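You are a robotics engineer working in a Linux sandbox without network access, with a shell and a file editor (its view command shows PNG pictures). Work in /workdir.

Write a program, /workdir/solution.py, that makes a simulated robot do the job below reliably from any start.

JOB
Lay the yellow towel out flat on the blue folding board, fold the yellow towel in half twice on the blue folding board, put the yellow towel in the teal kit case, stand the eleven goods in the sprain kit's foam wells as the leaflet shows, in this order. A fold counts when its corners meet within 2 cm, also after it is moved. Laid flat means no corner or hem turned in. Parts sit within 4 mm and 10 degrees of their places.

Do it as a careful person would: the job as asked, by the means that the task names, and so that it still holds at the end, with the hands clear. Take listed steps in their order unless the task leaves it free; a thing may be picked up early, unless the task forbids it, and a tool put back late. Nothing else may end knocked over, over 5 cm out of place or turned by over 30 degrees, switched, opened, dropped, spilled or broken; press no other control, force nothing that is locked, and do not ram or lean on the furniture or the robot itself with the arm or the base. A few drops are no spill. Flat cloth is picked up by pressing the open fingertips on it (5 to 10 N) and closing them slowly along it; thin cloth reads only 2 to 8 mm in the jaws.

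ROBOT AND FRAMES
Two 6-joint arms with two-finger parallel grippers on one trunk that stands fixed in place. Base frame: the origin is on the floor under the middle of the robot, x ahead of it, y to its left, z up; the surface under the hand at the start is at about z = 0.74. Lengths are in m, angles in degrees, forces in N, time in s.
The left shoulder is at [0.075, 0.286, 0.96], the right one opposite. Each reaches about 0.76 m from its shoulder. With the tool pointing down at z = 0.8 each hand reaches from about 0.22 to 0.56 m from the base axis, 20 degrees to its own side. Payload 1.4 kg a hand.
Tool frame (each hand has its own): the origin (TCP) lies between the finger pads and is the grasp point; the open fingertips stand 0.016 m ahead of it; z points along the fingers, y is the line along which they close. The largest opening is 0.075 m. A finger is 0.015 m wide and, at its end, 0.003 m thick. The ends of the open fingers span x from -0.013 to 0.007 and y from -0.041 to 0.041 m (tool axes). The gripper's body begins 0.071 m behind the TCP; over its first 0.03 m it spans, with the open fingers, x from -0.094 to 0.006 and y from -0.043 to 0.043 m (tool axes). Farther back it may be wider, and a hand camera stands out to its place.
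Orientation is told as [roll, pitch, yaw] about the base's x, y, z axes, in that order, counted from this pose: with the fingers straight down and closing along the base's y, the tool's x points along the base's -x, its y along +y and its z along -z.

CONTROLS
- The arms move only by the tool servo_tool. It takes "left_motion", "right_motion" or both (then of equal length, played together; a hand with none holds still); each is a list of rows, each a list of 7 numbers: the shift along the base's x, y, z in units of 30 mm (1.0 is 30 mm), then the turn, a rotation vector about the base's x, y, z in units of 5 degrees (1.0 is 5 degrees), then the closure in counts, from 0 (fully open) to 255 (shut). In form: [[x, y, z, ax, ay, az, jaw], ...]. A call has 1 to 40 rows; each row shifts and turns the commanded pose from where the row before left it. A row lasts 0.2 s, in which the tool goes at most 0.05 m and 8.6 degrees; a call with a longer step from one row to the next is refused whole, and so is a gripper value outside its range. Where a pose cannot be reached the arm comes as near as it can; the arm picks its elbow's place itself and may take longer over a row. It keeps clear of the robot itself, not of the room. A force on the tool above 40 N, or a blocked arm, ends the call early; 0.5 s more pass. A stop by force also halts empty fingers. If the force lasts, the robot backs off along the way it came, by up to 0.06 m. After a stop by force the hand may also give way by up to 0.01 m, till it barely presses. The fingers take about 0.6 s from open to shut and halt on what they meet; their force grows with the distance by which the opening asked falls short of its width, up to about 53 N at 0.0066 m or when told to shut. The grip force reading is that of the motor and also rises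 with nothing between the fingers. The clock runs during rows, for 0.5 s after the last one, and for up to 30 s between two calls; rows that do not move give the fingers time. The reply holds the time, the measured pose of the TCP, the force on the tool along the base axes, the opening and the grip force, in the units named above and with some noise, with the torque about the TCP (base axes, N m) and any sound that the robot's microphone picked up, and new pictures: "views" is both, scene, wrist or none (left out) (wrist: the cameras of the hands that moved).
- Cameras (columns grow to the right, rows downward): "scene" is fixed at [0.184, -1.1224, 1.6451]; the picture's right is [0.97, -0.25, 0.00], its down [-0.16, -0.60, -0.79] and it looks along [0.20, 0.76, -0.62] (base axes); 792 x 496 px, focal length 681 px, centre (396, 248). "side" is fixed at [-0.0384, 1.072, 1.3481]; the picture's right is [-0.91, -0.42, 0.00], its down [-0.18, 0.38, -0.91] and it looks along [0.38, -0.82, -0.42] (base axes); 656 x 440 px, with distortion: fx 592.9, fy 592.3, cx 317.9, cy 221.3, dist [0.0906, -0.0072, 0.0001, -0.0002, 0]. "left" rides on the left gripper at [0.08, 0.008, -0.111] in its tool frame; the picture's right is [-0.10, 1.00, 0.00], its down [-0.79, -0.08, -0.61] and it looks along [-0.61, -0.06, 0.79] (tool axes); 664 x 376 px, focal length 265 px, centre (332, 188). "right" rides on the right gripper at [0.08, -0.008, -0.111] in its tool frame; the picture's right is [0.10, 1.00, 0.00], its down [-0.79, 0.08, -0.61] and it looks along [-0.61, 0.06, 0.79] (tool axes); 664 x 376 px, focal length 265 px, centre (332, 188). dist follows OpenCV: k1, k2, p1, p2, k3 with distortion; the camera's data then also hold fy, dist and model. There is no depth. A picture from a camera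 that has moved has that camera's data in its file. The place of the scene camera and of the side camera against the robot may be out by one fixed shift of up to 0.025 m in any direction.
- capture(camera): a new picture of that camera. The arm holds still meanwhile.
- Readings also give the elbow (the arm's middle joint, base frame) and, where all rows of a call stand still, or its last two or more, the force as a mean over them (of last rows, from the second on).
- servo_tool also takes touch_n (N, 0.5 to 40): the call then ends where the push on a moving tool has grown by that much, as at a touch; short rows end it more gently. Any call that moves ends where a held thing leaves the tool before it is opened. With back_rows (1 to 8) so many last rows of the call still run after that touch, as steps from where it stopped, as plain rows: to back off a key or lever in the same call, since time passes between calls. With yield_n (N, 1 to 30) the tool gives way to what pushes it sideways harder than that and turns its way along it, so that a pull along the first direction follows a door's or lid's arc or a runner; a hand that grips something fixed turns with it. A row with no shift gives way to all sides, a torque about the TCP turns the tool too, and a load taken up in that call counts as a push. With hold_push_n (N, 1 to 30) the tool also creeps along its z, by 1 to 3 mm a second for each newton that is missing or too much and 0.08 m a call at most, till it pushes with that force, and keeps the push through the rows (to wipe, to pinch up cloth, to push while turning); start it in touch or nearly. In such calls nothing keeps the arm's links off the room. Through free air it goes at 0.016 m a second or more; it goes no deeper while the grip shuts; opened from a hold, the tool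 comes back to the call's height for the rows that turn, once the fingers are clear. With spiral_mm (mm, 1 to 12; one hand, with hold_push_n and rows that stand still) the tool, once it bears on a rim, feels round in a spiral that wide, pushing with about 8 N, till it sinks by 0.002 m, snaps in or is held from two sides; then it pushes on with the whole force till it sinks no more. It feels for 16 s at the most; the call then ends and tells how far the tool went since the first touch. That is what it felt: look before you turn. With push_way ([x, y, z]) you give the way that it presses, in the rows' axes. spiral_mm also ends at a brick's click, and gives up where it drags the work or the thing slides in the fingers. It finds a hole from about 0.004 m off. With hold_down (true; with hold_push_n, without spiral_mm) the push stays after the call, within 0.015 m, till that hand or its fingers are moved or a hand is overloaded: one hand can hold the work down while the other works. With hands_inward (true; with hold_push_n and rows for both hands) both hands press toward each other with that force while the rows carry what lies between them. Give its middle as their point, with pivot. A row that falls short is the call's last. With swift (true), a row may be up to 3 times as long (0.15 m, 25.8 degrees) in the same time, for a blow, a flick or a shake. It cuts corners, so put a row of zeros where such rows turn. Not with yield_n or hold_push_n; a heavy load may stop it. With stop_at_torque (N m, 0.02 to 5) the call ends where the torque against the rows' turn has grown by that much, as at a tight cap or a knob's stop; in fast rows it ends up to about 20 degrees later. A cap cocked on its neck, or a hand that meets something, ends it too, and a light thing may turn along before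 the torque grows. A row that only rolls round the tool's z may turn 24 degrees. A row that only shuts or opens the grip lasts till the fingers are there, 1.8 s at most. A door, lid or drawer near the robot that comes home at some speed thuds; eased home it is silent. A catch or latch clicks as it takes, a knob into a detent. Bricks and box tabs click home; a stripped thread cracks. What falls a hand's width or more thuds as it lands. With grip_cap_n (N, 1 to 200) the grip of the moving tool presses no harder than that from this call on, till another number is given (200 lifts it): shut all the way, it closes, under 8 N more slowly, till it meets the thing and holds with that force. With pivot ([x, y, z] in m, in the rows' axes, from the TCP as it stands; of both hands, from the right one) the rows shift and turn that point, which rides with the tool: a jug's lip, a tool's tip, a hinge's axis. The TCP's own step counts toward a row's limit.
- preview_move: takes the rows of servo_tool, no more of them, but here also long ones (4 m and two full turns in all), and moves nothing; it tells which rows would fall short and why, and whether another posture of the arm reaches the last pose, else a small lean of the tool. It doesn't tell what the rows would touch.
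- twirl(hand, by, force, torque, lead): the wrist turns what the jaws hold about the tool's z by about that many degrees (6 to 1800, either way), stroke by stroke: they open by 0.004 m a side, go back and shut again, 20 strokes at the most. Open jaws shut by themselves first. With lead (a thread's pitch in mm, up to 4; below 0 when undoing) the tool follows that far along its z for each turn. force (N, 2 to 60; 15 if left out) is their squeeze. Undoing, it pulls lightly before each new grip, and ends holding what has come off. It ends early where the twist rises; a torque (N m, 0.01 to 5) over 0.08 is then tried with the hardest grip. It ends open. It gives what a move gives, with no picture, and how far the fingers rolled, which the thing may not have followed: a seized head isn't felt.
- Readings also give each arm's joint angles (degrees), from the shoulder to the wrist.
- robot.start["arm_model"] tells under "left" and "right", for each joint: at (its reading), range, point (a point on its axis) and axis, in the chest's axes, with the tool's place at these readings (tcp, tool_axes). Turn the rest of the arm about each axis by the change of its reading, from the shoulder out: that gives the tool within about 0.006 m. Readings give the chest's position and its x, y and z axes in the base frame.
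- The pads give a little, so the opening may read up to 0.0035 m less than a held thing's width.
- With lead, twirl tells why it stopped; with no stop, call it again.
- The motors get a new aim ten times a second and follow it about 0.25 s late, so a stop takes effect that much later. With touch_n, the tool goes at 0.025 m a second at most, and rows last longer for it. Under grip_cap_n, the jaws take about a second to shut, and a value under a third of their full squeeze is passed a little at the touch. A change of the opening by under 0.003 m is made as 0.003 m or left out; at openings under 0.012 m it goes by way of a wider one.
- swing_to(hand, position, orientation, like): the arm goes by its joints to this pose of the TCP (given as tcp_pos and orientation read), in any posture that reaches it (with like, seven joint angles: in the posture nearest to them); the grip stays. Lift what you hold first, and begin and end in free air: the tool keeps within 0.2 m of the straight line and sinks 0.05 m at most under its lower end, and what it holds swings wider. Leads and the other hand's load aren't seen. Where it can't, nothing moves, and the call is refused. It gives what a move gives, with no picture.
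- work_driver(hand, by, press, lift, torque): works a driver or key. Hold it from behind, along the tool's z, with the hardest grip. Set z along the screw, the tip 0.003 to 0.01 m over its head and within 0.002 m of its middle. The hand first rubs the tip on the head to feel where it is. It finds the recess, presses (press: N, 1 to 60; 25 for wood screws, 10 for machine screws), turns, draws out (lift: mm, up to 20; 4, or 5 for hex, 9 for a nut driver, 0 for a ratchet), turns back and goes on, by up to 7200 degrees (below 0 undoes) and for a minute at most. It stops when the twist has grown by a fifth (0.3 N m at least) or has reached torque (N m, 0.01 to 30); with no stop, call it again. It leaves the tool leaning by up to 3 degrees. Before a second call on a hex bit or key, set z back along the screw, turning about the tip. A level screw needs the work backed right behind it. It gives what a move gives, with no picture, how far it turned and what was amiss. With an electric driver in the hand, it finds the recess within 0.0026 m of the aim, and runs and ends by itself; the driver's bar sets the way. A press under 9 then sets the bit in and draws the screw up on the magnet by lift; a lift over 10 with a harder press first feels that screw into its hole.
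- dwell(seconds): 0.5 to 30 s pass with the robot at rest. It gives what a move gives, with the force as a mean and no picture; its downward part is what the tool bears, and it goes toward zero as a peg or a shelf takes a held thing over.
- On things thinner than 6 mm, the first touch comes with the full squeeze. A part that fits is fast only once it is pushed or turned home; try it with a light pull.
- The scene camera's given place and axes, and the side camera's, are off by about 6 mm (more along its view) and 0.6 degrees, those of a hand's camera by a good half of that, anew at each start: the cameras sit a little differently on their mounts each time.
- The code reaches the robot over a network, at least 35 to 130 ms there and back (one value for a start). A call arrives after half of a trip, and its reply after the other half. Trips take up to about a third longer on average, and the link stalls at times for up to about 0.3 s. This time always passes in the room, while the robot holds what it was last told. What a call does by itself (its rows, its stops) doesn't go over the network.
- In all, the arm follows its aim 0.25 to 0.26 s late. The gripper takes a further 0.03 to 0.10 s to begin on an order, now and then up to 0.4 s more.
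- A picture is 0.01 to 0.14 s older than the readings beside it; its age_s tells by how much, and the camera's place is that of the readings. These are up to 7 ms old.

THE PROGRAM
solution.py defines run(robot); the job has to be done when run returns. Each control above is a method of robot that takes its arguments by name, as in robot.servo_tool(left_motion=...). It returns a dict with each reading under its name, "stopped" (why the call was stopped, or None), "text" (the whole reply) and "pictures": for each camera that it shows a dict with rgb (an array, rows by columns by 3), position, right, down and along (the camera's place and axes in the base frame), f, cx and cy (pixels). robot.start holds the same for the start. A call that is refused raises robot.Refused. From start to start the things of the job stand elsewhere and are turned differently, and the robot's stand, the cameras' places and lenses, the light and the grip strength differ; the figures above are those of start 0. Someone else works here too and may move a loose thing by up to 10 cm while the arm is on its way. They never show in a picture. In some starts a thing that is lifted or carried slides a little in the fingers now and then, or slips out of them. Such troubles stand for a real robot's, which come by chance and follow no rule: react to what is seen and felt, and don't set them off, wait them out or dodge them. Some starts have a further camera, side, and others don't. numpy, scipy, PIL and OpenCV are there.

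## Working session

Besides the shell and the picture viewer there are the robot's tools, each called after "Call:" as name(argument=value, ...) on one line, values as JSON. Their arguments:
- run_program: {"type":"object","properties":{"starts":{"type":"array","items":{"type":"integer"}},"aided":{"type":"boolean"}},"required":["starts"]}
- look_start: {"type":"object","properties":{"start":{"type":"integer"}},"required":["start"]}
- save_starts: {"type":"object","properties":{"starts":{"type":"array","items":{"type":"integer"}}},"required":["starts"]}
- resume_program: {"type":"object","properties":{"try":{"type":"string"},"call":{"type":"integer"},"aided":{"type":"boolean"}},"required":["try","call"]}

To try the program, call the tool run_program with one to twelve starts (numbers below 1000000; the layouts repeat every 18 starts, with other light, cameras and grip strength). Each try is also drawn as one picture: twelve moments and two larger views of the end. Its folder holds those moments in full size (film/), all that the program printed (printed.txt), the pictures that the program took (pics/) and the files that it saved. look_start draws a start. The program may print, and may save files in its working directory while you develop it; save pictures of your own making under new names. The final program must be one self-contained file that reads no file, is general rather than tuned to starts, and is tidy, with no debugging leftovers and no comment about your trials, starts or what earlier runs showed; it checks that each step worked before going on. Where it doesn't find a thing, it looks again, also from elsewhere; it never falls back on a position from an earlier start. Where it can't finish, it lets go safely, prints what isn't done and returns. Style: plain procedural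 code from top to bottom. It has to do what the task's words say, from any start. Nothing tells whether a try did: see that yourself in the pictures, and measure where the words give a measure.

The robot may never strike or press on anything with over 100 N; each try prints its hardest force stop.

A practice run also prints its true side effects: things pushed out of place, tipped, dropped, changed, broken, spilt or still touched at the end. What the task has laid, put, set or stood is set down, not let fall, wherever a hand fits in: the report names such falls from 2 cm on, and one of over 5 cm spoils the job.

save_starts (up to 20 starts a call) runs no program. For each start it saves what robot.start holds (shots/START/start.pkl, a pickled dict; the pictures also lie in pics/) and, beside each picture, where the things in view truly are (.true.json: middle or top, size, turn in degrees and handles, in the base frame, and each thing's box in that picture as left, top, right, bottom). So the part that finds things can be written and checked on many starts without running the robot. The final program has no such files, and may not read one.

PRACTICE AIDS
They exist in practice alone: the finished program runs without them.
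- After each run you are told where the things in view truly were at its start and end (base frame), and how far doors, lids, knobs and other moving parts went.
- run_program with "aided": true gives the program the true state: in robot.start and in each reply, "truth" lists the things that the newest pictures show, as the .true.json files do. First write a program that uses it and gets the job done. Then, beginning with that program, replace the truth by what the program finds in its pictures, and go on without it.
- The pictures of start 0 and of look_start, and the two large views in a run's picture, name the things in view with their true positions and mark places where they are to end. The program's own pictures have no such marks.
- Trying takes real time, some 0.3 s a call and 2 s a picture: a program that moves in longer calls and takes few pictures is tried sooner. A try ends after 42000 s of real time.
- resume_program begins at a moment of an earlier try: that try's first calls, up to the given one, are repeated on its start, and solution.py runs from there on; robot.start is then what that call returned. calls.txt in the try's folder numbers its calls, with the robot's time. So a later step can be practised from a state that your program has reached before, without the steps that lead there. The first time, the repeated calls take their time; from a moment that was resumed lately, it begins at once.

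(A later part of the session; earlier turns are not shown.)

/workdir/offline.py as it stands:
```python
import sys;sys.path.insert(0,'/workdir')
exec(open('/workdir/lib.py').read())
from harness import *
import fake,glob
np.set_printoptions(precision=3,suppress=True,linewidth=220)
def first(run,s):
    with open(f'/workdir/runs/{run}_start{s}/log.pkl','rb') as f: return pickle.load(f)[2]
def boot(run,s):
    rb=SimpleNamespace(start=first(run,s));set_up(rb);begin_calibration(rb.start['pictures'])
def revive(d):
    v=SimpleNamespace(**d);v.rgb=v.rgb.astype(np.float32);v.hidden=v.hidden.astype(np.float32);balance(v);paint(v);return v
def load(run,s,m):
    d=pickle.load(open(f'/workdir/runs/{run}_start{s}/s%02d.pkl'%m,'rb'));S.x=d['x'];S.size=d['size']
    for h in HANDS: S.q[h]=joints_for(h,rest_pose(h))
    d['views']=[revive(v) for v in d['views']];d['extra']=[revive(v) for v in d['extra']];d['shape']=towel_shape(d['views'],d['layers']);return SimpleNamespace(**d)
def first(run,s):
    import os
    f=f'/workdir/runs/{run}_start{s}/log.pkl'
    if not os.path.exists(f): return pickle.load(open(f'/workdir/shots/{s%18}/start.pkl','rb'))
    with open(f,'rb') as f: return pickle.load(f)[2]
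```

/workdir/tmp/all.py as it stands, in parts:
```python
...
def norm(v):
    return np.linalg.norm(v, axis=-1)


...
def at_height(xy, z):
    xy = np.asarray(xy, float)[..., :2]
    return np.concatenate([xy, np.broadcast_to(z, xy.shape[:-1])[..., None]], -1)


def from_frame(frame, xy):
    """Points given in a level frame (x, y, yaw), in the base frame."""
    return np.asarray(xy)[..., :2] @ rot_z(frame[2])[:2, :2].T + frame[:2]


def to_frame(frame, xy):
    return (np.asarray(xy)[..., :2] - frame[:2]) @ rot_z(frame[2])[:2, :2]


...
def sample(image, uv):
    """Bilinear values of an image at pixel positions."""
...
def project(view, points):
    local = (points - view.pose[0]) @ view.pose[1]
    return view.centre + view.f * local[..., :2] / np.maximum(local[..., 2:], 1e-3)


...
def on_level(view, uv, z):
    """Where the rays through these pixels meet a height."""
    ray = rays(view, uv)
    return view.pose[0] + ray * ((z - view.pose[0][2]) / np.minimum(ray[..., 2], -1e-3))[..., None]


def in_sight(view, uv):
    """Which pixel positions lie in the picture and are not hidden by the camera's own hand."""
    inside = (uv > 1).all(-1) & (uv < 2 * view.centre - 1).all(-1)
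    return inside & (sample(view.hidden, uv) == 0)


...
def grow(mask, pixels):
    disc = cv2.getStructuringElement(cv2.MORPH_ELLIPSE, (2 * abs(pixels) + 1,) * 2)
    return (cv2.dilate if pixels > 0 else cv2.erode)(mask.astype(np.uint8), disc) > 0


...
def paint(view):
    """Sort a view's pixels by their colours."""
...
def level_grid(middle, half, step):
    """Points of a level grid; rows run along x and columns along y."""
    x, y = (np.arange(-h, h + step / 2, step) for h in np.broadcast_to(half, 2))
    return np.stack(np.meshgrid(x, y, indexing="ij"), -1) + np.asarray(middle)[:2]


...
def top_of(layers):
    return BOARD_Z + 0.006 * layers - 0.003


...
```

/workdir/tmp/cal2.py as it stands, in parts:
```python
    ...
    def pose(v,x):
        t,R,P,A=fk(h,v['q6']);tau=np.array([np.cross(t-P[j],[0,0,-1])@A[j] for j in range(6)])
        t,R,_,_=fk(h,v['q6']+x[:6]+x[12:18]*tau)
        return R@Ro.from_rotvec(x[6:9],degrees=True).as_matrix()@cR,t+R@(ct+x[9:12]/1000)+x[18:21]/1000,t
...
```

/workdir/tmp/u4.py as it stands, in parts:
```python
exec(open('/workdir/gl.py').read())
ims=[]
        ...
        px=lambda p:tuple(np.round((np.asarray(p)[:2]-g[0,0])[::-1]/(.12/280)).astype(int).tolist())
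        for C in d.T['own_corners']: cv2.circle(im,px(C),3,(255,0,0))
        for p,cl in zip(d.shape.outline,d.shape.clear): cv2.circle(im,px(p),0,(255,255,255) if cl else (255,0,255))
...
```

View /workdir/tmp/a.png

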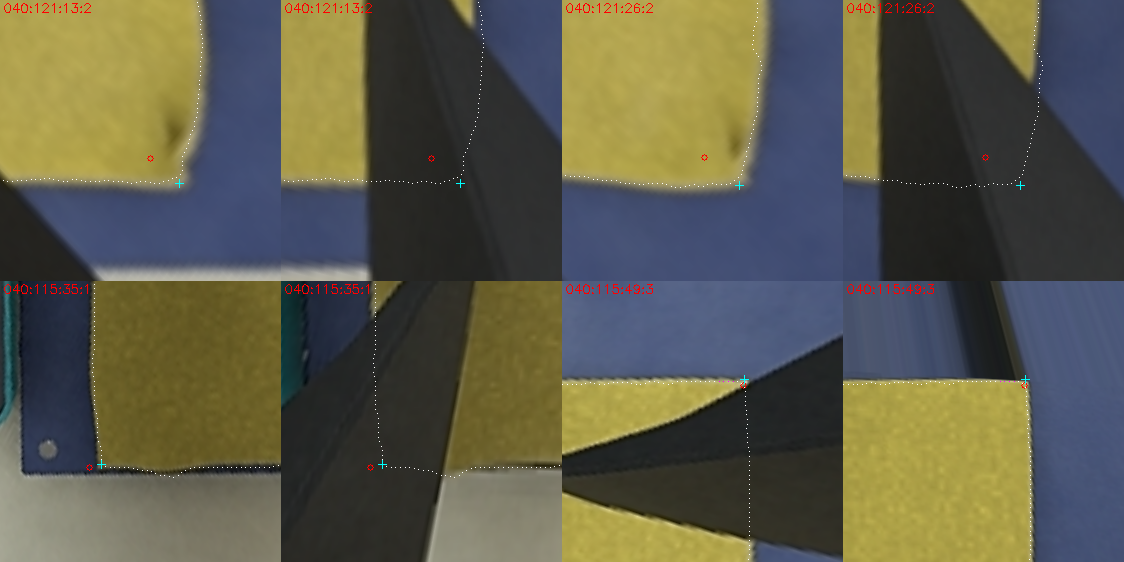

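```bash
cd /workdir; cat > tmp/u5.py <<'E'
exec(open('/workdir/gl.py').read())
R=[]
for f in sorted(glob.glob('/workdir/runs/0[234]*_start*/h*.pkl')):
    d=SimpleNamespace(**pickle.load(open(f,'rb')));v=SimpleNamespace(**d.view)
    if not hasattr(d,'point'): continue
    v.rgb=v.rgb.astype(np.float32);v.hidden=v.hidden.astype(np.float32);v.smooth=cv2.GaussianBlur(v.rgb,(0,0),.7)+2
    if hasattr(v,'gain'): v.shade=v.smooth/v.gain
    else:
        # white from the towel's known colour
        p=project(v,at_height(from_frame(np.r_[d.point,d.axis],level_grid((-.04,-.04),.02,.002)),top_of(d.layers)));c=np.median(sample(v.smooth,p).reshape(-1,3),0)
        v.shade=v.smooth/c*np.array([np.exp(.08),1,np.exp(-.63)])*.7
    paint(v)
    g=level_grid((-.035,-.035),.07,.001);fr=np.r_[d.point,d.axis];uv=project(v,at_height(from_frame(fr,g),top_of(d.layers)))
    C=np.array(d.T['own_corners']);C=C[np.argsort(norm(C[:,:2]-d.point))[:d.layers]];C=C[np.argsort(C[:,2])]
    L=np.array([to_frame(fr,on_level(v,project(v,c),top_of(d.layers))) for c in C])
    R.append(dict(name=f.split('/')[-2].replace('_start',':')+':'+f[-6:-4],layers=d.layers,light=sample(v.shade[...,:2].sum(2),uv),yellow=sample(v.yellow,uv)>.5,seen=in_sight(v,uv),rgb=sample(v.rgb,uv).astype(np.uint8),L=L,gap=norm((C[:,None]-C)[...,:2]).max(),top=d.top,cam=np.r_[to_frame(fr,v.pose[0]),v.pose[0][2]-BOARD_Z]))
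pickle.dump(R,open('/workdir/tmp/u5.pkl','wb'));print(len(R),sum(r['layers']==4 for r in R))
E
python3 tmp/u5.py; cat > tmp/u6.py <<'E'
exec(open('/workdir/gl.py').read())
R=pickle.load(open('/workdir/tmp/u5.pkl','rb'));grid=level_grid((-.035,-.035),.07,.001)
def lines(r):
    light=r['light']*r['yellow'];light=light/np.median(light[light>0])
    along,hems=np.arange(2,35),np.zeros((2,)+light.shape,np.float32)
    for side in (0,1):
        fall=np.clip(np.roll(light,1,side)-np.roll(light,-1,side),-.12,.12)*grow(r['seen'],-2)
        for slope in np.linspace(-.3,.3,9):
            line=np.zeros((71,71),np.float32);line[35+np.round(slope*along).astype(int),35-along]=1/len(along)
            hems[side]=np.maximum(hems[side],ndimage.correlate(fall,line.T if side else line,mode='constant'))
    return hems
out=[]
for r in R:
    h=lines(r);r['hems']=h
    m=grid[(h.min(0)>.066)&(h.sum(0)==ndimage.maximum_filter(h.sum(0),5))];top=m[m.sum(1).argmin()] if len(m) else None
    r['top2']=top
    # strongest line well inside
    ins=[h[s][(grid[...,s]<-.026)&(grid[...,s]>-.08)&(grid[...,1-s]>-.03)&(grid[...,1-s]<0)].max() for s in (0,1)]
    r['ins']=ins;r['short']=-(r['L']).min(0)
pickle.dump(R,open('/workdir/tmp/u6.pkl','wb'))
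for r in sorted(R,key=lambda r:-max(r['ins']))[:45]:
    print(r['name'],r['layers'],'gap %2d'%(r['gap']*1000),'top',None if r['top'] is None else (r['top']*1000).round(),None if r['top2'] is None else (r['top2']*1000).round(),np.round(r['ins'],3),(r['L']*1000).round().astype(int).tolist())
print()
for r in R:
    if r['gap']>.024 and max(r['ins'])<.05: print(r['name'],r['layers'],'gap %2d'%(r['gap']*1000),'top',None if r['top'] is None else (r['top']*1000).round(),None if r['top2'] is None else (r['top2']*1000).round(),np.round(r['ins'],3),(r['L']*1000).round().astype(int).tolist())
E
python3 tmp/u6.py
```

```text
241 103
027:36:07 4 gap 26 top [  3. -29.] [  3. -29.] [0.024 0.12 ] [[-4, 7], [-8, -9], [-1, -9], [2, -25]]
040:114:05 4 gap 44 top [-1. -1.] [-1. -1.] [0.015 0.12 ] [[-3, -12], [-3, -5], [10, -42], [-2, 0]]
040:116:08 4 gap 45 top [  8. -50.] [  8. -50.] [0.033 0.12 ] [[11, -30], [1, -3], [13, -35], [8, -49]]
040:114:06 4 gap 48 top [-5. -1.] [ 18. -44.] [0.021 0.119] [[0, -12], [-1, -6], [12, -44], [-6, -2]]
040:115:04 4 gap 23 top [ -4. -21.] [ -4. -21.] [0.028 0.079] [[0, -3], [-3, 0], [-3, -11], [-4, -23]]
028:74:03 4 gap 23 top [  1. -22.] [  1. -22.] [0.019 0.075] [[-3, -26], [-2, -14], [4, -26], [1, -3]]
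028:65:01 2 gap  4 top [-2. -1.] [-2. -1.] [0.058 0.025] [[2, -7], [0, -3]]
028:65:03 4 gap 15 top [ -7. -19.] [ -7. -19.] [0.028 0.054] [[-3, -3], [0, -11], [-4, -1], [-5, -21]]
027:41:07 4 gap 21 top [ -1. -22.] [ -1. -22.] [0.025 0.052] [[-4, -5], [-3, 0], [3, 0], [1, -22]]
040:113:06 4 gap 24 top [ -9. -19.] [ -9. -19.] [0.028 0.052] [[3, -17], [-1, -8], [-13, 2], [-8, -17]]
028:65:07 4 gap 23 top [  2. -22.] [  2. -22.] [0.023 0.05 ] [[-6, -1], [-6, -5], [-8, -4], [2, -23]]
040:116:04 4 gap 26 top [  1. -21.] [  1. -21.] [0.025 0.045] [[-14, 1], [-2, -7], [-2, -6], [0, -21]]
028:65:02 2 gap 18 top [-16.  -1.] [-16.  -1.] [0.042 0.024] [[3, -6], [-18, 0]]
028:65:05 2 gap 12 top [-11.  -1.] [-11.  -1.] [0.042 0.02 ] [[5, -2], [-8, -1]]
040:116:05 2 gap  8 top [-2. -1.] [-2. -1.] [0.018 0.041] [[-7, -6], [0, 0]]
028:75:02 2 gap 15 top [-13.  -2.] [-13.  -2.] [0.041 0.021] [[4, -1], [-15, -4]]
028:69:02 2 gap  9 top [-15.  -4.] [-15.  -4.] [0.04  0.026] [[2, -5], [-10, -8]]
040:115:02 2 gap 16 top [-12.  -1.] [-12.  -1.] [0.039 0.02 ] [[4, -11], [-8, 0]]
040:112:03 4 gap 24 top [  0. -19.] [  0. -19.] [0.022 0.039] [[-3, -13], [-1, -7], [-3, 0], [2, -21]]
027:36:05 2 gap  5 top [-4. -2.] [-4. -2.] [0.039 0.039] [[-2, -3], [-6, -1]]
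027:39:05 2 gap  8 top [1. 1.] [1. 1.] [0.018 0.039] [[-5, -9], [1, 2]]
040:116:16 4 gap 18 top [ -1. -12.] [ -1. -12.] [0.024 0.039] [[-9, -8], [-10, -1], [-5, -1], [3, -15]]
027:45:07 4 gap 15 top [ -4. -15.] [ -4. -15.] [0.014 0.039] [[-4, -11], [-1, -4], [-7, 1], [-5, -13]]
027:39:07 4 gap 21 top [ -4. -15.] [ -4. -15.] [0.025 0.038] [[-13, -12], [-6, -2], [0, -1], [-2, -19]]
040:120:03 4 gap 13 top [ -8. -11.] [ -8. -11.] [0.029 0.037] [[1, -8], [-2, -2], [2, 1], [-4, -11]]
027:41:04 4 gap 20 top [  4. -16.] [  4. -16.] [0.03  0.037] [[-5, 2], [-3, -3], [-4, 0], [2, -17]]
040:113:05 2 gap 10 top [-5.  0.] [-5.  0.] [0.037 0.017] [[2, -3], [-4, 1]]
027:39:02 2 gap 10 top [-9.  1.] [-9.  1.] [0.036 0.016] [[3, 0], [-11, -1]]
028:65:11 4 gap 17 top [-10. -14.] [-10. -14.] [0.022 0.036] [[-10, -5], [0, -9], [-12, 0], [-10, -17]]
040:115:01 2 gap  8 top [-3.  0.] [-3.  0.] [0.021 0.036] [[2, -10], [0, -2]]
027:41:06 2 gap 11 top [-6.  0.] [-6.  0.] [0.036 0.02 ] [[1, -6], [-5, 0]]
040:116:14 2 gap  7 top [-5.  0.] [-5.  0.] [0.022 0.035] [[3, -7], [-2, 0]]
027:46:07 4 gap 29 top [-20. -11.] [-20. -11.] [0.035 0.02 ] [[-4, -22], [-2, -16], [-11, -3], [-22, -13]]
027:41:02 2 gap  5 top [ 0. -1.] [ 0. -1.] [0.035 0.022] [[3, 0], [0, 1]]
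027:41:03 4 gap 18 top [  0. -17.] [  0. -17.] [0.019 0.034] [[-6, -14], [-7, -7], [-5, -1], [3, -19]]
028:65:09 2 gap 14 top [-15.  -1.] [-15.  -1.] [0.034 0.013] [[6, -12], [-12, -2]]
028:70:03 4 gap 16 top [ -2. -11.] [ -2. -11.] [0.016 0.033] [[3, -17], [0, -13], [1, 1], [-1, -10]]
040:115:03 4 gap 18 top [ -5. -14.] [ -5. -14.] [0.025 0.033] [[3, -14], [0, -7], [1, -7], [-4, -16]]
027:37:04 4 gap 14 top [ -1. -13.] [ -1. -13.] [0.033 0.022] [[2, -4], [1, -7], [-6, 0], [-1, -13]]
040:116:17 4 gap 14 top [  0. -12.] [  0. -12.] [0.022 0.033] [[-3, -3], [-6, 0], [-1, 0], [1, -15]]
040:116:01 2 gap  6 top [-2. -1.] [-2. -1.] [0.013 0.033] [[-5, 0], [1, 1]]
028:65:04 2 gap 10 top [-6.  1.] [-6.  1.] [0.015 0.032] [[-1, -13], [-5, -3]]
040:122:03 4 gap 22 top [  0. -16.] [  0. -16.] [0.02  0.032] [[-10, -7], [-8, 1], [-1, -1], [3, -18]]
027:43:08 4 gap 24 top [  0. -23.] [  0. -23.] [0.021 0.032] [[-6, -17], [-5, -10], [-3, -3], [-3, -26]]
040:116:15 2 gap 11 top [-11.   0.] [-11.   0.] [0.032 0.021] [[4, -2], [-12, -2]]

027:40:06 2 gap 28 top [-9.  0.] [-9.  0.] [0.011 0.03 ] [[-9, -1], [9, -21]]
027:43:08 4 gap 24 top [  0. -23.] [  0. -23.] [0.021 0.032] [[-6, -17], [-5, -10], [-3, -3], [-3, -26]]
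027:46:07 4 gap 29 top [-20. -11.] [-20. -11.] [0.035 0.02 ] [[-4, -22], [-2, -16], [-11, -3], [-22, -13]]
028:69:03 4 gap 24 top [  0. -13.] [  0. -13.] [0.021 0.019] [[-7, -23], [-10, -18], [-7, 0], [2, -13]]
040:112:03 4 gap 24 top [  0. -19.] [  0. -19.] [0.022 0.039] [[-3, -13], [-1, -7], [-3, 0], [2, -21]]
040:116:04 4 gap 26 top [  1. -21.] [  1. -21.] [0.025 0.045] [[-14, 1], [-2, -7], [-2, -6], [0, -21]]
040:116:13 2 gap 25 top [-9.  0.] [-9.  0.] [0.023 0.023] [[1, -26], [-10, 0]]
040:121:05 4 gap 27 top [ -7. -13.] [ -7. -13.] [0.017 0.022] [[-22, -32], [-5, -5], [-1, 0], [-5, -12]]
040:123:02 2 gap 24 top [-6.  1.] [-6.  1.] [0.021 0.016] [[8, -20], [-6, 3]]
```

```bash
cd /workdir; cat src/g_goods.py
```

```text
# --------------------------------------------------------------------------------------- planning a grip
# A hold is the right tool's pose in a good's axes. A place is a foot and axes that a good is to have.

PAD = np.array([0.001, 0.0, 0.010])
GRIP_DEPTH = {"bandage": 0.016, "jar": 0.013, "can": 0.022, "roll": 0.005, "box": 0.017, "vial": 0.015}
HEADINGS, TILTS = np.arange(0, 360, 7.5) * DEG, np.arange(-60, 101, 2.5) * DEG
FINGER_GAP = 0.006


def distance_to(good, points):
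    half = half_size(good.kind)
    local = (points - good.foot) @ good.axes - half * UP
    if good.kind == "box":
        return outside_box(local, half)
    return outside_box(stack(norm(local[..., :2]), local[..., 2]), half[1:])


def finger_points(width):
    """Points all over the two fingers, in the tool's axes."""
    rings = FINGER.reshape(4, 4, 3)
    rings = np.vstack([np.linspace(a, b, count, endpoint=False) for a, b, count in zip(rings, rings[1:], (4, 3, 2))]
                      + [rings[3:]])
    backs = np.linspace(rings[:, 1], rings[:, 3], 5).reshape(-1, 3)
    points = np.vstack([rings[:, 0], backs]) + [0, width / 2, 0]
    return np.vstack([points, points * [1, -1, 1]])


def body_points():
    """Points on the underside of the right hand's body and round its camera, in the tool's axes."""
    palm = stack(*combinations(np.linspace(-0.094, 0.006, 6), np.linspace(-0.045, 0.045, 6), [-0.06]))
    back = stack(*combinations([-0.094, 0.006], np.linspace(-0.045, 0.045, 4), [-0.08, -0.1, -0.13, -0.16]))
    camera = S.mount["right"][0] + stack(*combinations(*[(-0.012, 0.012)] * 3))
    return np.vstack([palm, back, camera, S.mount["right"][0] - np.outer([0.03, 0.05], [1, 0, 0])])


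def goods_gap(points, but):
    """The least distance from each set of points to all the goods but one."""
    near = [good for good in S.goods if good is not but and norm(points[..., :2] - good.foot[:2]).min() < 0.12]
    return np.min([np.full(points.shape[:-2], 0.05)] + [distance_to(good, points).min(-1) for good in near], 0)


def ground_gap(points):
    return (points[..., 2] - ground_under(points)).min(-1)


def leaflet_line():
    """The leaflet stands beyond this x and leans away from the robot."""
    return S.x[BOARD][0] + BOARD_HALF[0] + 0.02


def crowding(gap, wanted):
    return np.where(gap > 0, 3 * np.maximum(1 - gap / wanted, 0) ** 2, np.inf)


def holds_on(kind, depth, short):
    """The holds on a good, some way below its top and short of its middle, for each tilt and each heading."""
    headings = np.arange(4) * np.pi / 2 if kind == "box" else HEADINGS
    axes = attitude(headings, TILTS[:, None])
    return (GOODS[kind][1] - depth) * UP - axes @ PAD - short * at_height(axes[..., 2], 0.0), axes


def width_of(kind, hold):
    """How wide a good is between the fingers."""
    return 2 * np.where((kind == "box") & (np.abs(hold[1][..., 0, 1]) > 0.7), BOX_HALF[0], GOODS[kind][0])


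def pose_at(place, hold):
    return place.foot + turned(place.axes, hold[0]), place.axes @ hold[1]


def hold_costs(good, place, holds, gap):
    """What it costs to have holds on a good at places, with the fingers `gap` from its sides."""
    tcp, axes = pose_at(place, holds)
    axes = np.broadcast_to(axes, tcp.shape + (3,))
    q, above = (joints_for("right", (tcp + rise * UP, axes)) for rise in (0, 0.08))
    cost = np.maximum(2 * strain_of("right", q), strain_of("right", above))
    cost += crowding(np.minimum(body_gap("right", q), body_gap("right", above)), 0.016) * 0.7
    widths = np.broadcast_to(width_of(good.kind, holds), cost.shape)
    farthest = max(leaflet_line(), place.foot[..., 0].max() + 0.03)
    for width in np.unique(widths):
        for part, air in ((finger_points(width + 2 * gap), 0.0), (body_points(), 0.007)):
            pick = np.isfinite(cost) & (widths == width)
            if pick.any():
                points = placed(part, (tcp[pick], axes[pick]))
                ahead = (farthest + 0.35 * (points[..., 2] - TABLE_Z) - points[..., 0]).min(-1)
                cost[pick] += crowding(goods_gap(points, good) - air, 0.009) + crowding(ahead, 0.006) / 3
                cost[pick] += crowding(ground_gap(points) - air + 0.005, air + 0.006) / 2
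    sight = np.linspace(S.mount["right"][0], PAD + 0.02 * UP, 12)[2:-2]
    return cost + 0.7 * (goods_gap(placed(sight, (tcp, axes)), good) < 0.006)


def well_place(index):
    foot = at_height(from_frame(S.x[CASE], WELLS[index][1]), FLOOR_Z)
    return SimpleNamespace(foot=foot, axes=rot_z(S.x[CASE][2]))


def entry(index, ways):
    """The places by which a good enters its well: leaning toward a way, low edge first, on to the wall, upright."""
    kind, well = WELLS[index][0], well_place(index)
    lean, bias = (16 if kind == "vial" else 12) * DEG, 0.004 if kind == "box" else 0.003
    dip = lean * norm(half_size(kind)[:2]) / np.sqrt(2) * (1.35 if kind == "box" else 1)
    way = rot_z(ways + S.x[CASE][2])
    stops = [(-bias, dip + 0.009, 1), (-bias, dip + 0.0025, 1), (-bias, -0.001, 1), (0.002, -0.0025, 1),
             (0.003, -0.008, 0.35), (0.001, FLOOR_Z - FOAM_Z, 0)]
    return [SimpleNamespace(foot=at_height(well.foot, FOAM_Z + z) + along * way[..., 0],
                            axes=way @ rot_y(share * lean) @ rot_z(-ways)) for along, z, share in stops]


def entry_costs(good, index, holds):
    """The ways in which a good may lean into a well, and what each costs with each of some holds."""
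    ways = (np.arange(4) + 0.5) * np.pi / 2 if good.kind == "box" else np.arange(8) * np.pi / 4
    place = entry(index, ways[:, None])[3]
    skin = placed(np.vstack([points for _, points, _ in surface(good.kind, 0.004)]), (place.foot, place.axes))
    sideways = direction(ways) @ holds[1][:, :2, 1].T
    costs = hold_costs(good, place, holds, 0) + crowding(goods_gap(skin, good), 0.004) + 0.5 * (1 - sideways ** 2)
    return ways, costs


def free_spots(good):
    """The roomiest spots on the table at three distances that suit the right hand, and what each costs."""
    spots = at_height(level_grid((0.42, -0.35), (0.12, 0.18), 0.03).reshape(3, -1, 2), TABLE_Z)
    room = np.minimum(goods_gap(spots[..., None, :] + 0.01 * UP, good),
                      outside_box(to_frame(S.x[CASE], spots), CASE_HALF) - 0.02)
    costs = crowding(room - GOODS[good.kind][0], 0.025) + 30 * norm(spots[..., :2] - [0.38, -0.36]) ** 2
    return spots[range(3), costs.argmin(1)], costs.min(1)


def plan_move(good, index=None):
    """The cheapest way to move a good to a well or else to a free spot: its cost and the holds at both ends."""
    spots = [(resting(good.kind, spot[:2], 0, 0), cost) for spot, cost in zip(*free_spots(good))]
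    if posture_of(good):
        spots += [(resting(good.kind, spots[0][0].foot[:2], side * 110 * DEG, posture_of(good)), 3) for side in (1, -1)]
    best = SimpleNamespace(cost=np.inf)
    for depth, short, extra in ((1, 0, 0), (0.45, 0, 1.5), (0.3, 0.009 if good.kind == "box" else 0.004, 4)):
        if best.cost < extra:
            break
        holds = holds_on(good.kind, max(depth * GRIP_DEPTH[good.kind], 0.002), short)
        taking = hold_costs(good, good, holds, FINGER_GAP) + extra + 1 - good.match
        for tcp, axes in S.missed:
            alike = np.trace(axes.T @ good.axes @ holds[1], axis1=-2, axis2=-1) > 1 + 2 * np.cos(20 * DEG)
            taking += 0.8 * alike * (norm(pose_at(good, holds)[0] - tcp) < 0.03)
        taking += ((TILTS[:, None] - 12 * DEG) / (50 * DEG if index is None else 25 * DEG)) ** 2
        taking += 20 * (good.axes @ holds[1])[..., 2, 1] ** 2
        turns = np.arange(taking.shape[1])
        turns = np.abs(wrap(turns - turns[:, None], len(turns)))
        changes = np.where((good.kind == "box") & (turns % 2 == 1) & (index is not None), np.inf, 0.003 * turns)
        for place, cost in spots if index is None else [(well_place(index), 0)]:
            pairs = taking[:, :, None] + hold_costs(good, place, holds, 0.0025)[:, None] + changes + cost
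            costs = pairs.min(1)
            pick = np.unravel_index(np.argsort(costs, None)[:80], costs.shape)
            costs = costs[pick]
            if index is not None:
                costs += entry_costs(good, index, (holds[0][pick], holds[1][pick]))[1].min(0)
            if costs.min() < best.cost:
                tilt, last = np.array(pick)[:, costs.argmin()]
                first = pairs[tilt, :, last].argmin()
                take, leave = ((holds[0][tilt, i], holds[1][tilt, i]) for i in (first, first if index is None else last))
                best = SimpleNamespace(cost=costs.min(), good=good, index=index, take=take, leave=leave)
    return best


def plan_for(index):
    """The next move toward filling a well: straight there, by way of a free spot, or of a neighbour out of the way.

    A far good is taken with the hand nearly level, which needs room well behind it.
    """
    loose = [good for good in S.goods if good.well is None]
    fitting = [good for good in loose if good.kind == WELLS[index][0]]
    best = min((plan_move(good, index) for good in fitting), key=lambda plan: plan.cost)
    far = all(norm((good.foot - S.base["right"])[:2]) > 0.67 for good in fitting)
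    neighbours = [good for good in loose
                  if any(0 < norm(good.foot - other.foot) < (0.18 if far else 0.09) for other in fitting)]
    for goods, limit in ((fitting, 2.9), (neighbours, 0 if far else 99)):
        if best.cost > limit:
            plans = [plan_move(good) for good in goods if not good.shifted]
            best = min([best] + plans, key=lambda plan: plan.cost + 1.5 * (plan is not best))
    if not np.isfinite(best.cost):
        if len(S.looked_from) > 9:
            raise Stuck(f"there is no way to take the {WELLS[index][0]}")
        S.search = fitting[0].foot[:2]
        view = look_from_above(at_height(patch(S.search, 0.04), TABLE_Z + 0.03), S.looked_from, 0.88)
        forget(fitting[0])
        see_goods(view, missing_kinds())
        raise Missed("a good seems out of reach")
    return best


# ------------------------------------------------------------------------------------- handling the goods

def cross_over(pose, width):
    """Take the right hand to a pose: up, over all that stands in the way and clear of the leaflet, and down."""
    now, held = tool_pose("right"), S.held
    points = [finger_points(max(width, opening("right"))), body_points()]
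    points = np.vstack(points + ([(outline_points(held.kind) - held.hold[0]) @ held.hold[1]] if held else []))
    turning = norm(vector_of(pose[1] @ now[1].T)) > 30 * DEG or norm(pose[0] - now[0]) > 0.05
    far = turning and any(stretched(joints_for("right", each)) for each in (now, pose))
    stride, clearance = (0.022, 0.045) if far else (0.035, 0.014)
    for height in np.arange(0, 0.25, 0.012) + min(now[0][2], pose[0][2]):
        ends = [(np.array([np.clip(0.21, x, x + 0.02), y, max(z, height)]), axes) for (x, y, z), axes in (now, pose)]
        inner = [(np.r_[np.clip(place[0], 0.23, leaflet_line() - 0.11), place[1:]], axes) for place, axes in ends]
        route = [ends[0], *(inner if turning else []), ends[1]]
        across = np.vstack([np.linspace(joints_for("right", a), joints_for("right", b),
                                        3 * int(np.ceil(way_between("right", a, b) / stride)) + 1)[1:]
                            for a, b in zip(route, route[1:])] + [joints_for("right", ends[1])] * 3)
        swept = placed(points, real_pose("right", S.x[PART["right"]], across, S.play["right"], S.slack["right"]))
        if min(goods_gap(swept, held).min(), ground_gap(swept).min()) > clearance:
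            break
    rise = paths_through({"right": [ends[0]]}, 0.025)["right"]
    sink = [joints_for("right", blend(ends[1], pose, share))
            for share in shares_of(way_between("right", ends[1], pose), 0.025, True)]
    path = rise + list(across[2:-3:3]) + sink
    done = pursue({"right": path}, {"right": np.where(np.arange(len(path)) < len(rise), S.jaw["right"], width)})
    check_hold()
    return done


def check_hold():
    """Keep the held good's pose up to date with the hand, and notice when it has slipped out."""
    good = S.held
    if good:
        tcp, axes = tool_pose("right")
        good.axes = axes @ good.hold[1].T
        good.foot = tcp - good.axes @ good.hold[0]
        if opening("right") < 0.5 * width_of(good.kind, good.hold):
            S.held, S.search = None, tcp[:2]
            forget(good)
            raise Missed("a good has slipped out")


def look_at_goods():
    """A picture by the right hand, with the seated goods following the case and the held one the hand."""
    check_hold()
    view = look("right")
    check_hold()
    for good in S.goods:
        if good.well is not None:
            vars(good).update(vars(well_place(good.well)))
    return view


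def look_from_above(points, tried, lowest=0.92, face=UP):
    pose = viewpoint("right", points, lowest, tried, face)
    tried.append(pose[0])
    cross_over(pose, OPEN)
    return look_at_goods()


def missing_kinds():
    known = [good.kind for good in S.goods]
    return [kind for kind in GOODS if known.count(kind) < [each for each, _ in WELLS].count(kind)]


def find_goods():
    """Look over the table from one place after another, beginning where one went missing, till all are known."""
    spots, tried, rounds = [], [], 0
    while missing_kinds():
        if not len(spots):
            if rounds == 3:
                raise Stuck("not to be found: " + ", ".join(missing_kinds()))
            spots = level_grid((0.48, -0.3 + 0.1 * rounds), (0.3, 0.26 + 0.16 * rounds), 0.04).reshape(-1, 2)
            spots, rounds = at_height(spots, TABLE_Z + 0.03), rounds + 1
        middle = spots[norm(spots[:, :2] - S.search).argmin()]
        view = look_from_above(spots[norm(spots - middle) < 0.17], tried)
        see_goods(view, missing_kinds() if S.handled or rounds > 1 else ())
        seen = in_sight(view, project(view, spots)) & (norm(spots - view.pose[0]) < 0.45)
        spots = spots[~seen & (norm(spots - middle) > 0.05)]


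def headroom(good):
    """How far the hand has to rise from its hold for the fingertips to clear a good."""
    return placed(outline_points(good.kind), (good.foot, good.axes))[:, 2].max() + 0.014


def sink_to(pose):
    """Lower the right hand to a pose, aiming a stretched arm beyond it by what it lacks; tells whether it is there."""
    aim = pose
    for _ in range(3):
        done = glide({"right": [aim]}, 0.01)
        off = tool_pose("right")[0] - pose[0]
        if not done or abs(off[2]) < 0.005 or not stretched(S.q["right"]):
            break
        aim = shifted(aim, -np.clip(off[2], -0.01, 0.01) * UP)
    return done and norm(off) < 0.008


def take(plan):
    """Grip a good after a close look at it."""
    good, width = plan.good, float(width_of(plan.good.kind, plan.take))
    S.handled, S.search = True, good.foot[:2]
    for _ in range(2):
        pose = pose_at(good, plan.take)
        rise = headroom(good) - (pose[0] + pose[1] @ FINGERTIPS)[2]
        cross_over(shifted(pose, rise * UP), width + 2 * FINGER_GAP)
        see_goods(look_at_goods())
        if not any(each is good for each in S.goods):
            raise Missed("a good is not where it was")
        if not np.isfinite(hold_costs(good, good, (plan.take[0][None], plan.take[1][None]), FINGER_GAP - 0.002)).all():
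            raise Missed("the planned hold is not to be had")
        if norm(pose_at(good, plan.take)[0] + rise * UP - tool_pose("right")[0]) < 0.012:
            break
    pose = pose_at(good, plan.take)
    pursue(paths_through({"right": [shifted(pose, (rise - 0.006) * UP)]}, 0.01))
    settle({"right": shifted(pose, (rise - 0.006) * UP)}, 0.003)
    if sink_to(pose):
        work_jaws({"right": [0, 0]}, grip_cap_n=14 if good.kind == "box" else 18, free=False)
    if not -0.0055 < opening("right") - width < 0.004:
        work_jaws({"right": [width + 2 * FINGER_GAP] * 3}, free=False)
        pursue(paths_through({"right": [shifted(tool_pose("right"), rise * UP)]}, 0.012))
        S.missed.append(pose)
        forget(good)
        raise Missed("the fingers did not close on the good")
    off, across = good.axes.T @ (tool_pose("right")[0] - pose[0]), plan.take[1][:, 1]
    off = plan.leave[1] @ plan.take[1].T @ (off - across * (off @ across))
    good.hold, good.doubt, S.held = (plan.leave[0] + off, plan.leave[1]), 2.5 if stands(good) else 6, good
    check_hold()


def look_in_hand():
    """See how the held good really sits between the fingers."""
    view, good = look_at_goods(), S.held
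    tcp, axes = tool_pose("right")
    across, up = axes[:, 1], good.axes[:, 2]
    for doubt, turn in np.array([(good.doubt, 0.14), (11, 0.3)]) * {"roll": 0.6, "box": (1, 0.2)}.get(good.kind, 1):
        shifts = [0.0015 * doubt * up, 0.0011 * doubt * np.cross(across, up), 0.002 * across]
        seen = fit_good(good, [view], shifts, [turn * across], tcp + axes @ PAD)
        if seen.match > 0.42 and seen.shown > 0.25:
            good.hold, good.doubt = (seen.axes.T @ (tcp - seen.foot), seen.axes.T @ axes), 1
            break
    check_hold()
    return view


def release():
    """Press the held good home, open the fingers as far as there is room, and lift them off."""
    good, width = S.held, float(width_of(S.held.kind, S.held.hold))
    bear_down(["right"], 2)
    check_hold()
    gap = np.clip(goods_gap(placed(finger_points(width), tool_pose("right")), good) - 0.003, 0.0028, FINGER_GAP)
    work_jaws({"right": [width + 2 * gap] * 3}, free=False)
    S.held = None
    pursue(paths_through({"right": [shifted(tool_pose("right"), (headroom(good) - tip_of("right")[2]) * UP)]}, 0.01))


def set_down():
    """Stand the held good on a free spot, or lay it there with its top toward the robot if the hold allows no more."""
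    good = S.held
    spots, costs = free_spots(good)
    turns = rot_z(HEADINGS) @ np.array([np.eye(3), good.axes])[:, None, None]
    feet = spots[:, None] - (outline_points(good.kind) @ turns[..., 2, :, None]).min(-2) * UP
    usual, lenient = (hold_costs(good, SimpleNamespace(foot=feet + lift * UP, axes=turns), good.hold, FINGER_GAP)
                      for lift in (0, 0.012))
    costs = costs[:, None] + np.minimum(usual, lenient + 4)
    costs = np.minimum(costs, 99) + 20 * (1 - turns[..., 2, 2]) + 4 * turns[..., 0, 2]
    askew, spot, heading = np.unravel_index(costs.argmin(), costs.shape)
    place = SimpleNamespace(foot=feet[askew, spot, heading], axes=turns[askew, 0, heading])
    cross_over(shifted(pose_at(place, good.hold), 0.016 * UP), 0)
    look_in_hand()
    glide({"right": [shifted(pose_at(place, good.hold), -0.002 * UP)]}, 0.005, free=False)
    release()
    lying, S.search = posture_of(good), middle_of(good)[:2]
    place = resting(good.kind, S.search, heading_of(good.axes[:, 2 if lying else 0]), lying)
    vars(good).update(vars(place), shifted=not lying)
    see_goods(look_at_goods())


def shows_case(view):
    """Whether a picture has the case, or the goods in it, where they are thought to be."""
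    looks = [agreement(good, view) for good in S.goods if good.well is not None]
    return view.case_seen or any(shown > 0.3 and match > 0.35 for shown, match in looks)


def has_entered(good, index):
    """Whether the whole foot of the held good is down in a well."""
    rim = placed(outline_points(good.kind), (good.foot, good.axes))[:16]
    return rim[:, 2].max() < FOAM_Z - 0.004 and norm((good.foot - well_place(index).foot)[:2]) < 0.006


def slide_in(index, way):
    """Dip the held good's low edge into a well, push it to the wall and stand it up; tells whether it is in."""
    good = S.held
    stops = [pose_at(place, good.hold) for place in entry(index, way)]
    glide({"right": stops[1:2]}, 0.006)
    settle({"right": stops[1]}, 0.002)
    shove = give_under("right", at_height(1.8 * direction(way + S.x[CASE][2]), -0.7))
    glide({"right": stops[2:3] + [shifted(stop, shove) for stop in stops[3:]]}, 0.005, free=False)
    check_hold()
    sunk = good.foot[2] < FOAM_Z - 0.005
    look_in_hand()
    return sunk and has_entered(good, index)


def seat(index):
    """Lower the held good into a well, trying other ways of leaning it; the box has one try for each grip."""
    good = S.held
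    for _ in range(6):
        ways, costs = entry_costs(good, index, (good.hold[0][None], good.hold[1][None]))
        costs = costs[:, 0] + [0.7 * S.failed.count((index, way)) for way in ways]
        if not np.isfinite(costs).any():
            break
        way = ways[costs.argmin()]
        cross_over(pose_at(entry(index, way)[0], good.hold), 0)
        if not shows_case(look_in_hand()):
            cross_over((at_height(tool_pose("right")[0], 0.94), tool_pose("right")[1]), 0)
            find_case("right")
            continue
        if norm(pose_at(entry(index, way)[0], good.hold)[0] - tool_pose("right")[0]) > 0.015:
            continue
        if slide_in(index, way):
            home = shifted(tool_pose("right"), min(FLOOR_Z - good.foot[2], 0) * UP)
            glide({"right": [home if stands(good) else pose_at(well_place(index), good.hold)]}, 0.005, free=False)
            release()
            vars(good).update(vars(well_place(index)), well=index)
            return S.filled.add(index)
        S.failed.append((index, way))
        pursue(paths_through({"right": [shifted(tool_pose("right"), 0.016 * UP)]}, 0.006), free=False)
        if good.kind == "box":
            break
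    raise Missed("a good does not go into its well")


def fit_in_well(good, views):
    return fit_good(good, views, np.eye(3) * 0.002, np.eye(3)[:2] * 0.1, good.foot + 0.01 * UP)


def fit_astray(good, views):
    """The pose near its well that best explains pictures of a good; the box may have tipped toward either end."""
    goods, fits = S.goods, []
    forget(good)
    for tip in (0, 50, -50, 80, -80) if good.kind == "box" else (0,):
        axes = good.axes @ rot_y(tip * DEG)
        foot = middle_of(good) + 0.004 * UP - axes[:, 2] * GOODS[good.kind][1] / 2
        start = SimpleNamespace(kind=good.kind, foot=foot, axes=axes)
        fits.append(fit_good(start, views, np.eye(3) * 0.006, np.eye(3)[:2] * [[0.2], [0.3]]))
    S.goods = goods
    return max(fits, key=lambda seen: seen.explained * (seen.axes[2, 2] > -0.3))


def sits_well(good, views):
    """Whether pictures show a good upright and down in its well; of the box, the last has to show a broad face."""
    seen = fit_in_well(good, views)
    off, sight = 2 * (middle_of(seen) - middle_of(good)) + good.foot - seen.foot, unit(good.foot - views[-1].pose[0])
    if good.kind == "box":
        last, edge_on = views[-1:], abs(sight @ good.axes[:, 1]) < 0.25
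        if edge_on or fit_astray(good, last).explained > 1.07 * fit_in_well(good, last).explained:
            return False
    leeway = 1.3 if len(views) > 1 else 1
    return (seen.shown > 0.3 and seen.match > 0.36 / leeway and abs(seen.foot[2] - FLOOR_Z) < 0.0042 * leeway
            and seen.axes[2, 2] > np.cos((12 if good.kind == "roll" else 8) * DEG * leeway)
            and norm(off - sight * (off @ sight)) < 0.0048 * leeway)


def check_seated(good, view):
    """Make sure that a good sits in its well, looking from elsewhere if in doubt; if not, it counts as loose again."""
    views, tried, face = [view], [], good.axes[:, 1 if good.kind == "box" else 2]
    for _ in range(3):
        if sits_well(good, views):
            return
        tried += list(tool_pose("right")[0] + np.vstack([np.eye(3), -np.eye(3)]) * 0.04)
        views.append(look_from_above(at_height(patch(good.foot, 0.06), FOAM_Z + 0.02), tried, 0.88, face))
    if not sits_well(good, views[1:]):
        seen = fit_astray(good, views)
        S.filled.remove(good.well)
        vars(good).update(vars(seen), well=None, shifted=False, distance=0.0)
        if seen.match < 0.4:
            S.search = good.foot[:2]
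            forget(good)


def stand_goods():
    """Fill the wells in the leaflet's order, and look at them all once more at the end."""
    S.search, S.handled, S.missed, S.failed, S.looked_from = np.array([0.4, -0.3]), False, [], [], []
    park("left")
    find_case("right")
    for _ in range(4 * len(WELLS)):
        try:
            if S.held:
                set_down()
            find_goods()
            if len(S.filled) < len(WELLS):
                plan = plan_for(min(set(range(len(WELLS))) - S.filled))
                take(plan)
                if plan.index is not None:
                    seat(plan.index)
                    check_seated(plan.good, look_at_goods())
            else:
                view = look_from_above(at_height(from_frame(S.x[CASE], patch((0.1, 0), (0.06, 0.11))), FOAM_Z), [])
                for good in [good for good in S.goods if good.well is not None]:
                    check_seated(good, view)
                if len(S.filled) == len(WELLS):
                    return
        except Missed:
            continue
    raise Stuck("the goods do not come to stand in their wells")
```

```bash
cd /workdir; awk '/stage 3 True/{f=1} f' runs/040_start122/dev.txt | uniq | cut -c1-220 | tail -60
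```

```text
stage 3 True
s1+9 s2+2 
0ban t-40 c1.8 g3 #258 see [-2,0,0]0/0 w41 |11 [1,0,-1]11/12 |11 [0,1,-1]1/2 |11 [0,1,0]11/11 |11 [0,0,-1]1/2 |11 [0,1,-1]11/11 |11 [0,0,-1]1/2 |11 [2,0,-1]12/12 |11 [0,1,-1]1/2 |11 [0,0,-1]11/12 |11 [-1,0,-1]1/2 in =>  
1ban t-35 c1.3 g15 #301 see [-1,-1,0]0/0 w41 |11 [0,1,-1]11/11 |11 [0,0,-1]2/3 in =>  ok  [1,0,0]0/0 t718 r31 
2jar t-22 c0.4 g19 #317 see [0,2,0]0/0 w38 |11 [0,0,0]12/12 |11 [0,1,2]8/6 in =>  ok  [0,1,0]0/0 t751 r32 
3can t-32 c0.9 g23 #333 see [-3,0,0]0/0 w34 {#339 7 (right hand): the held thing left the tool; the comma} MISSED(a good has slipped out) NEW25 can [647,-288] [0,1,-1]90/90 m0.47 NEW26 can [644,-286] [-3,4,-1]90/90 m0.59
DONE
```

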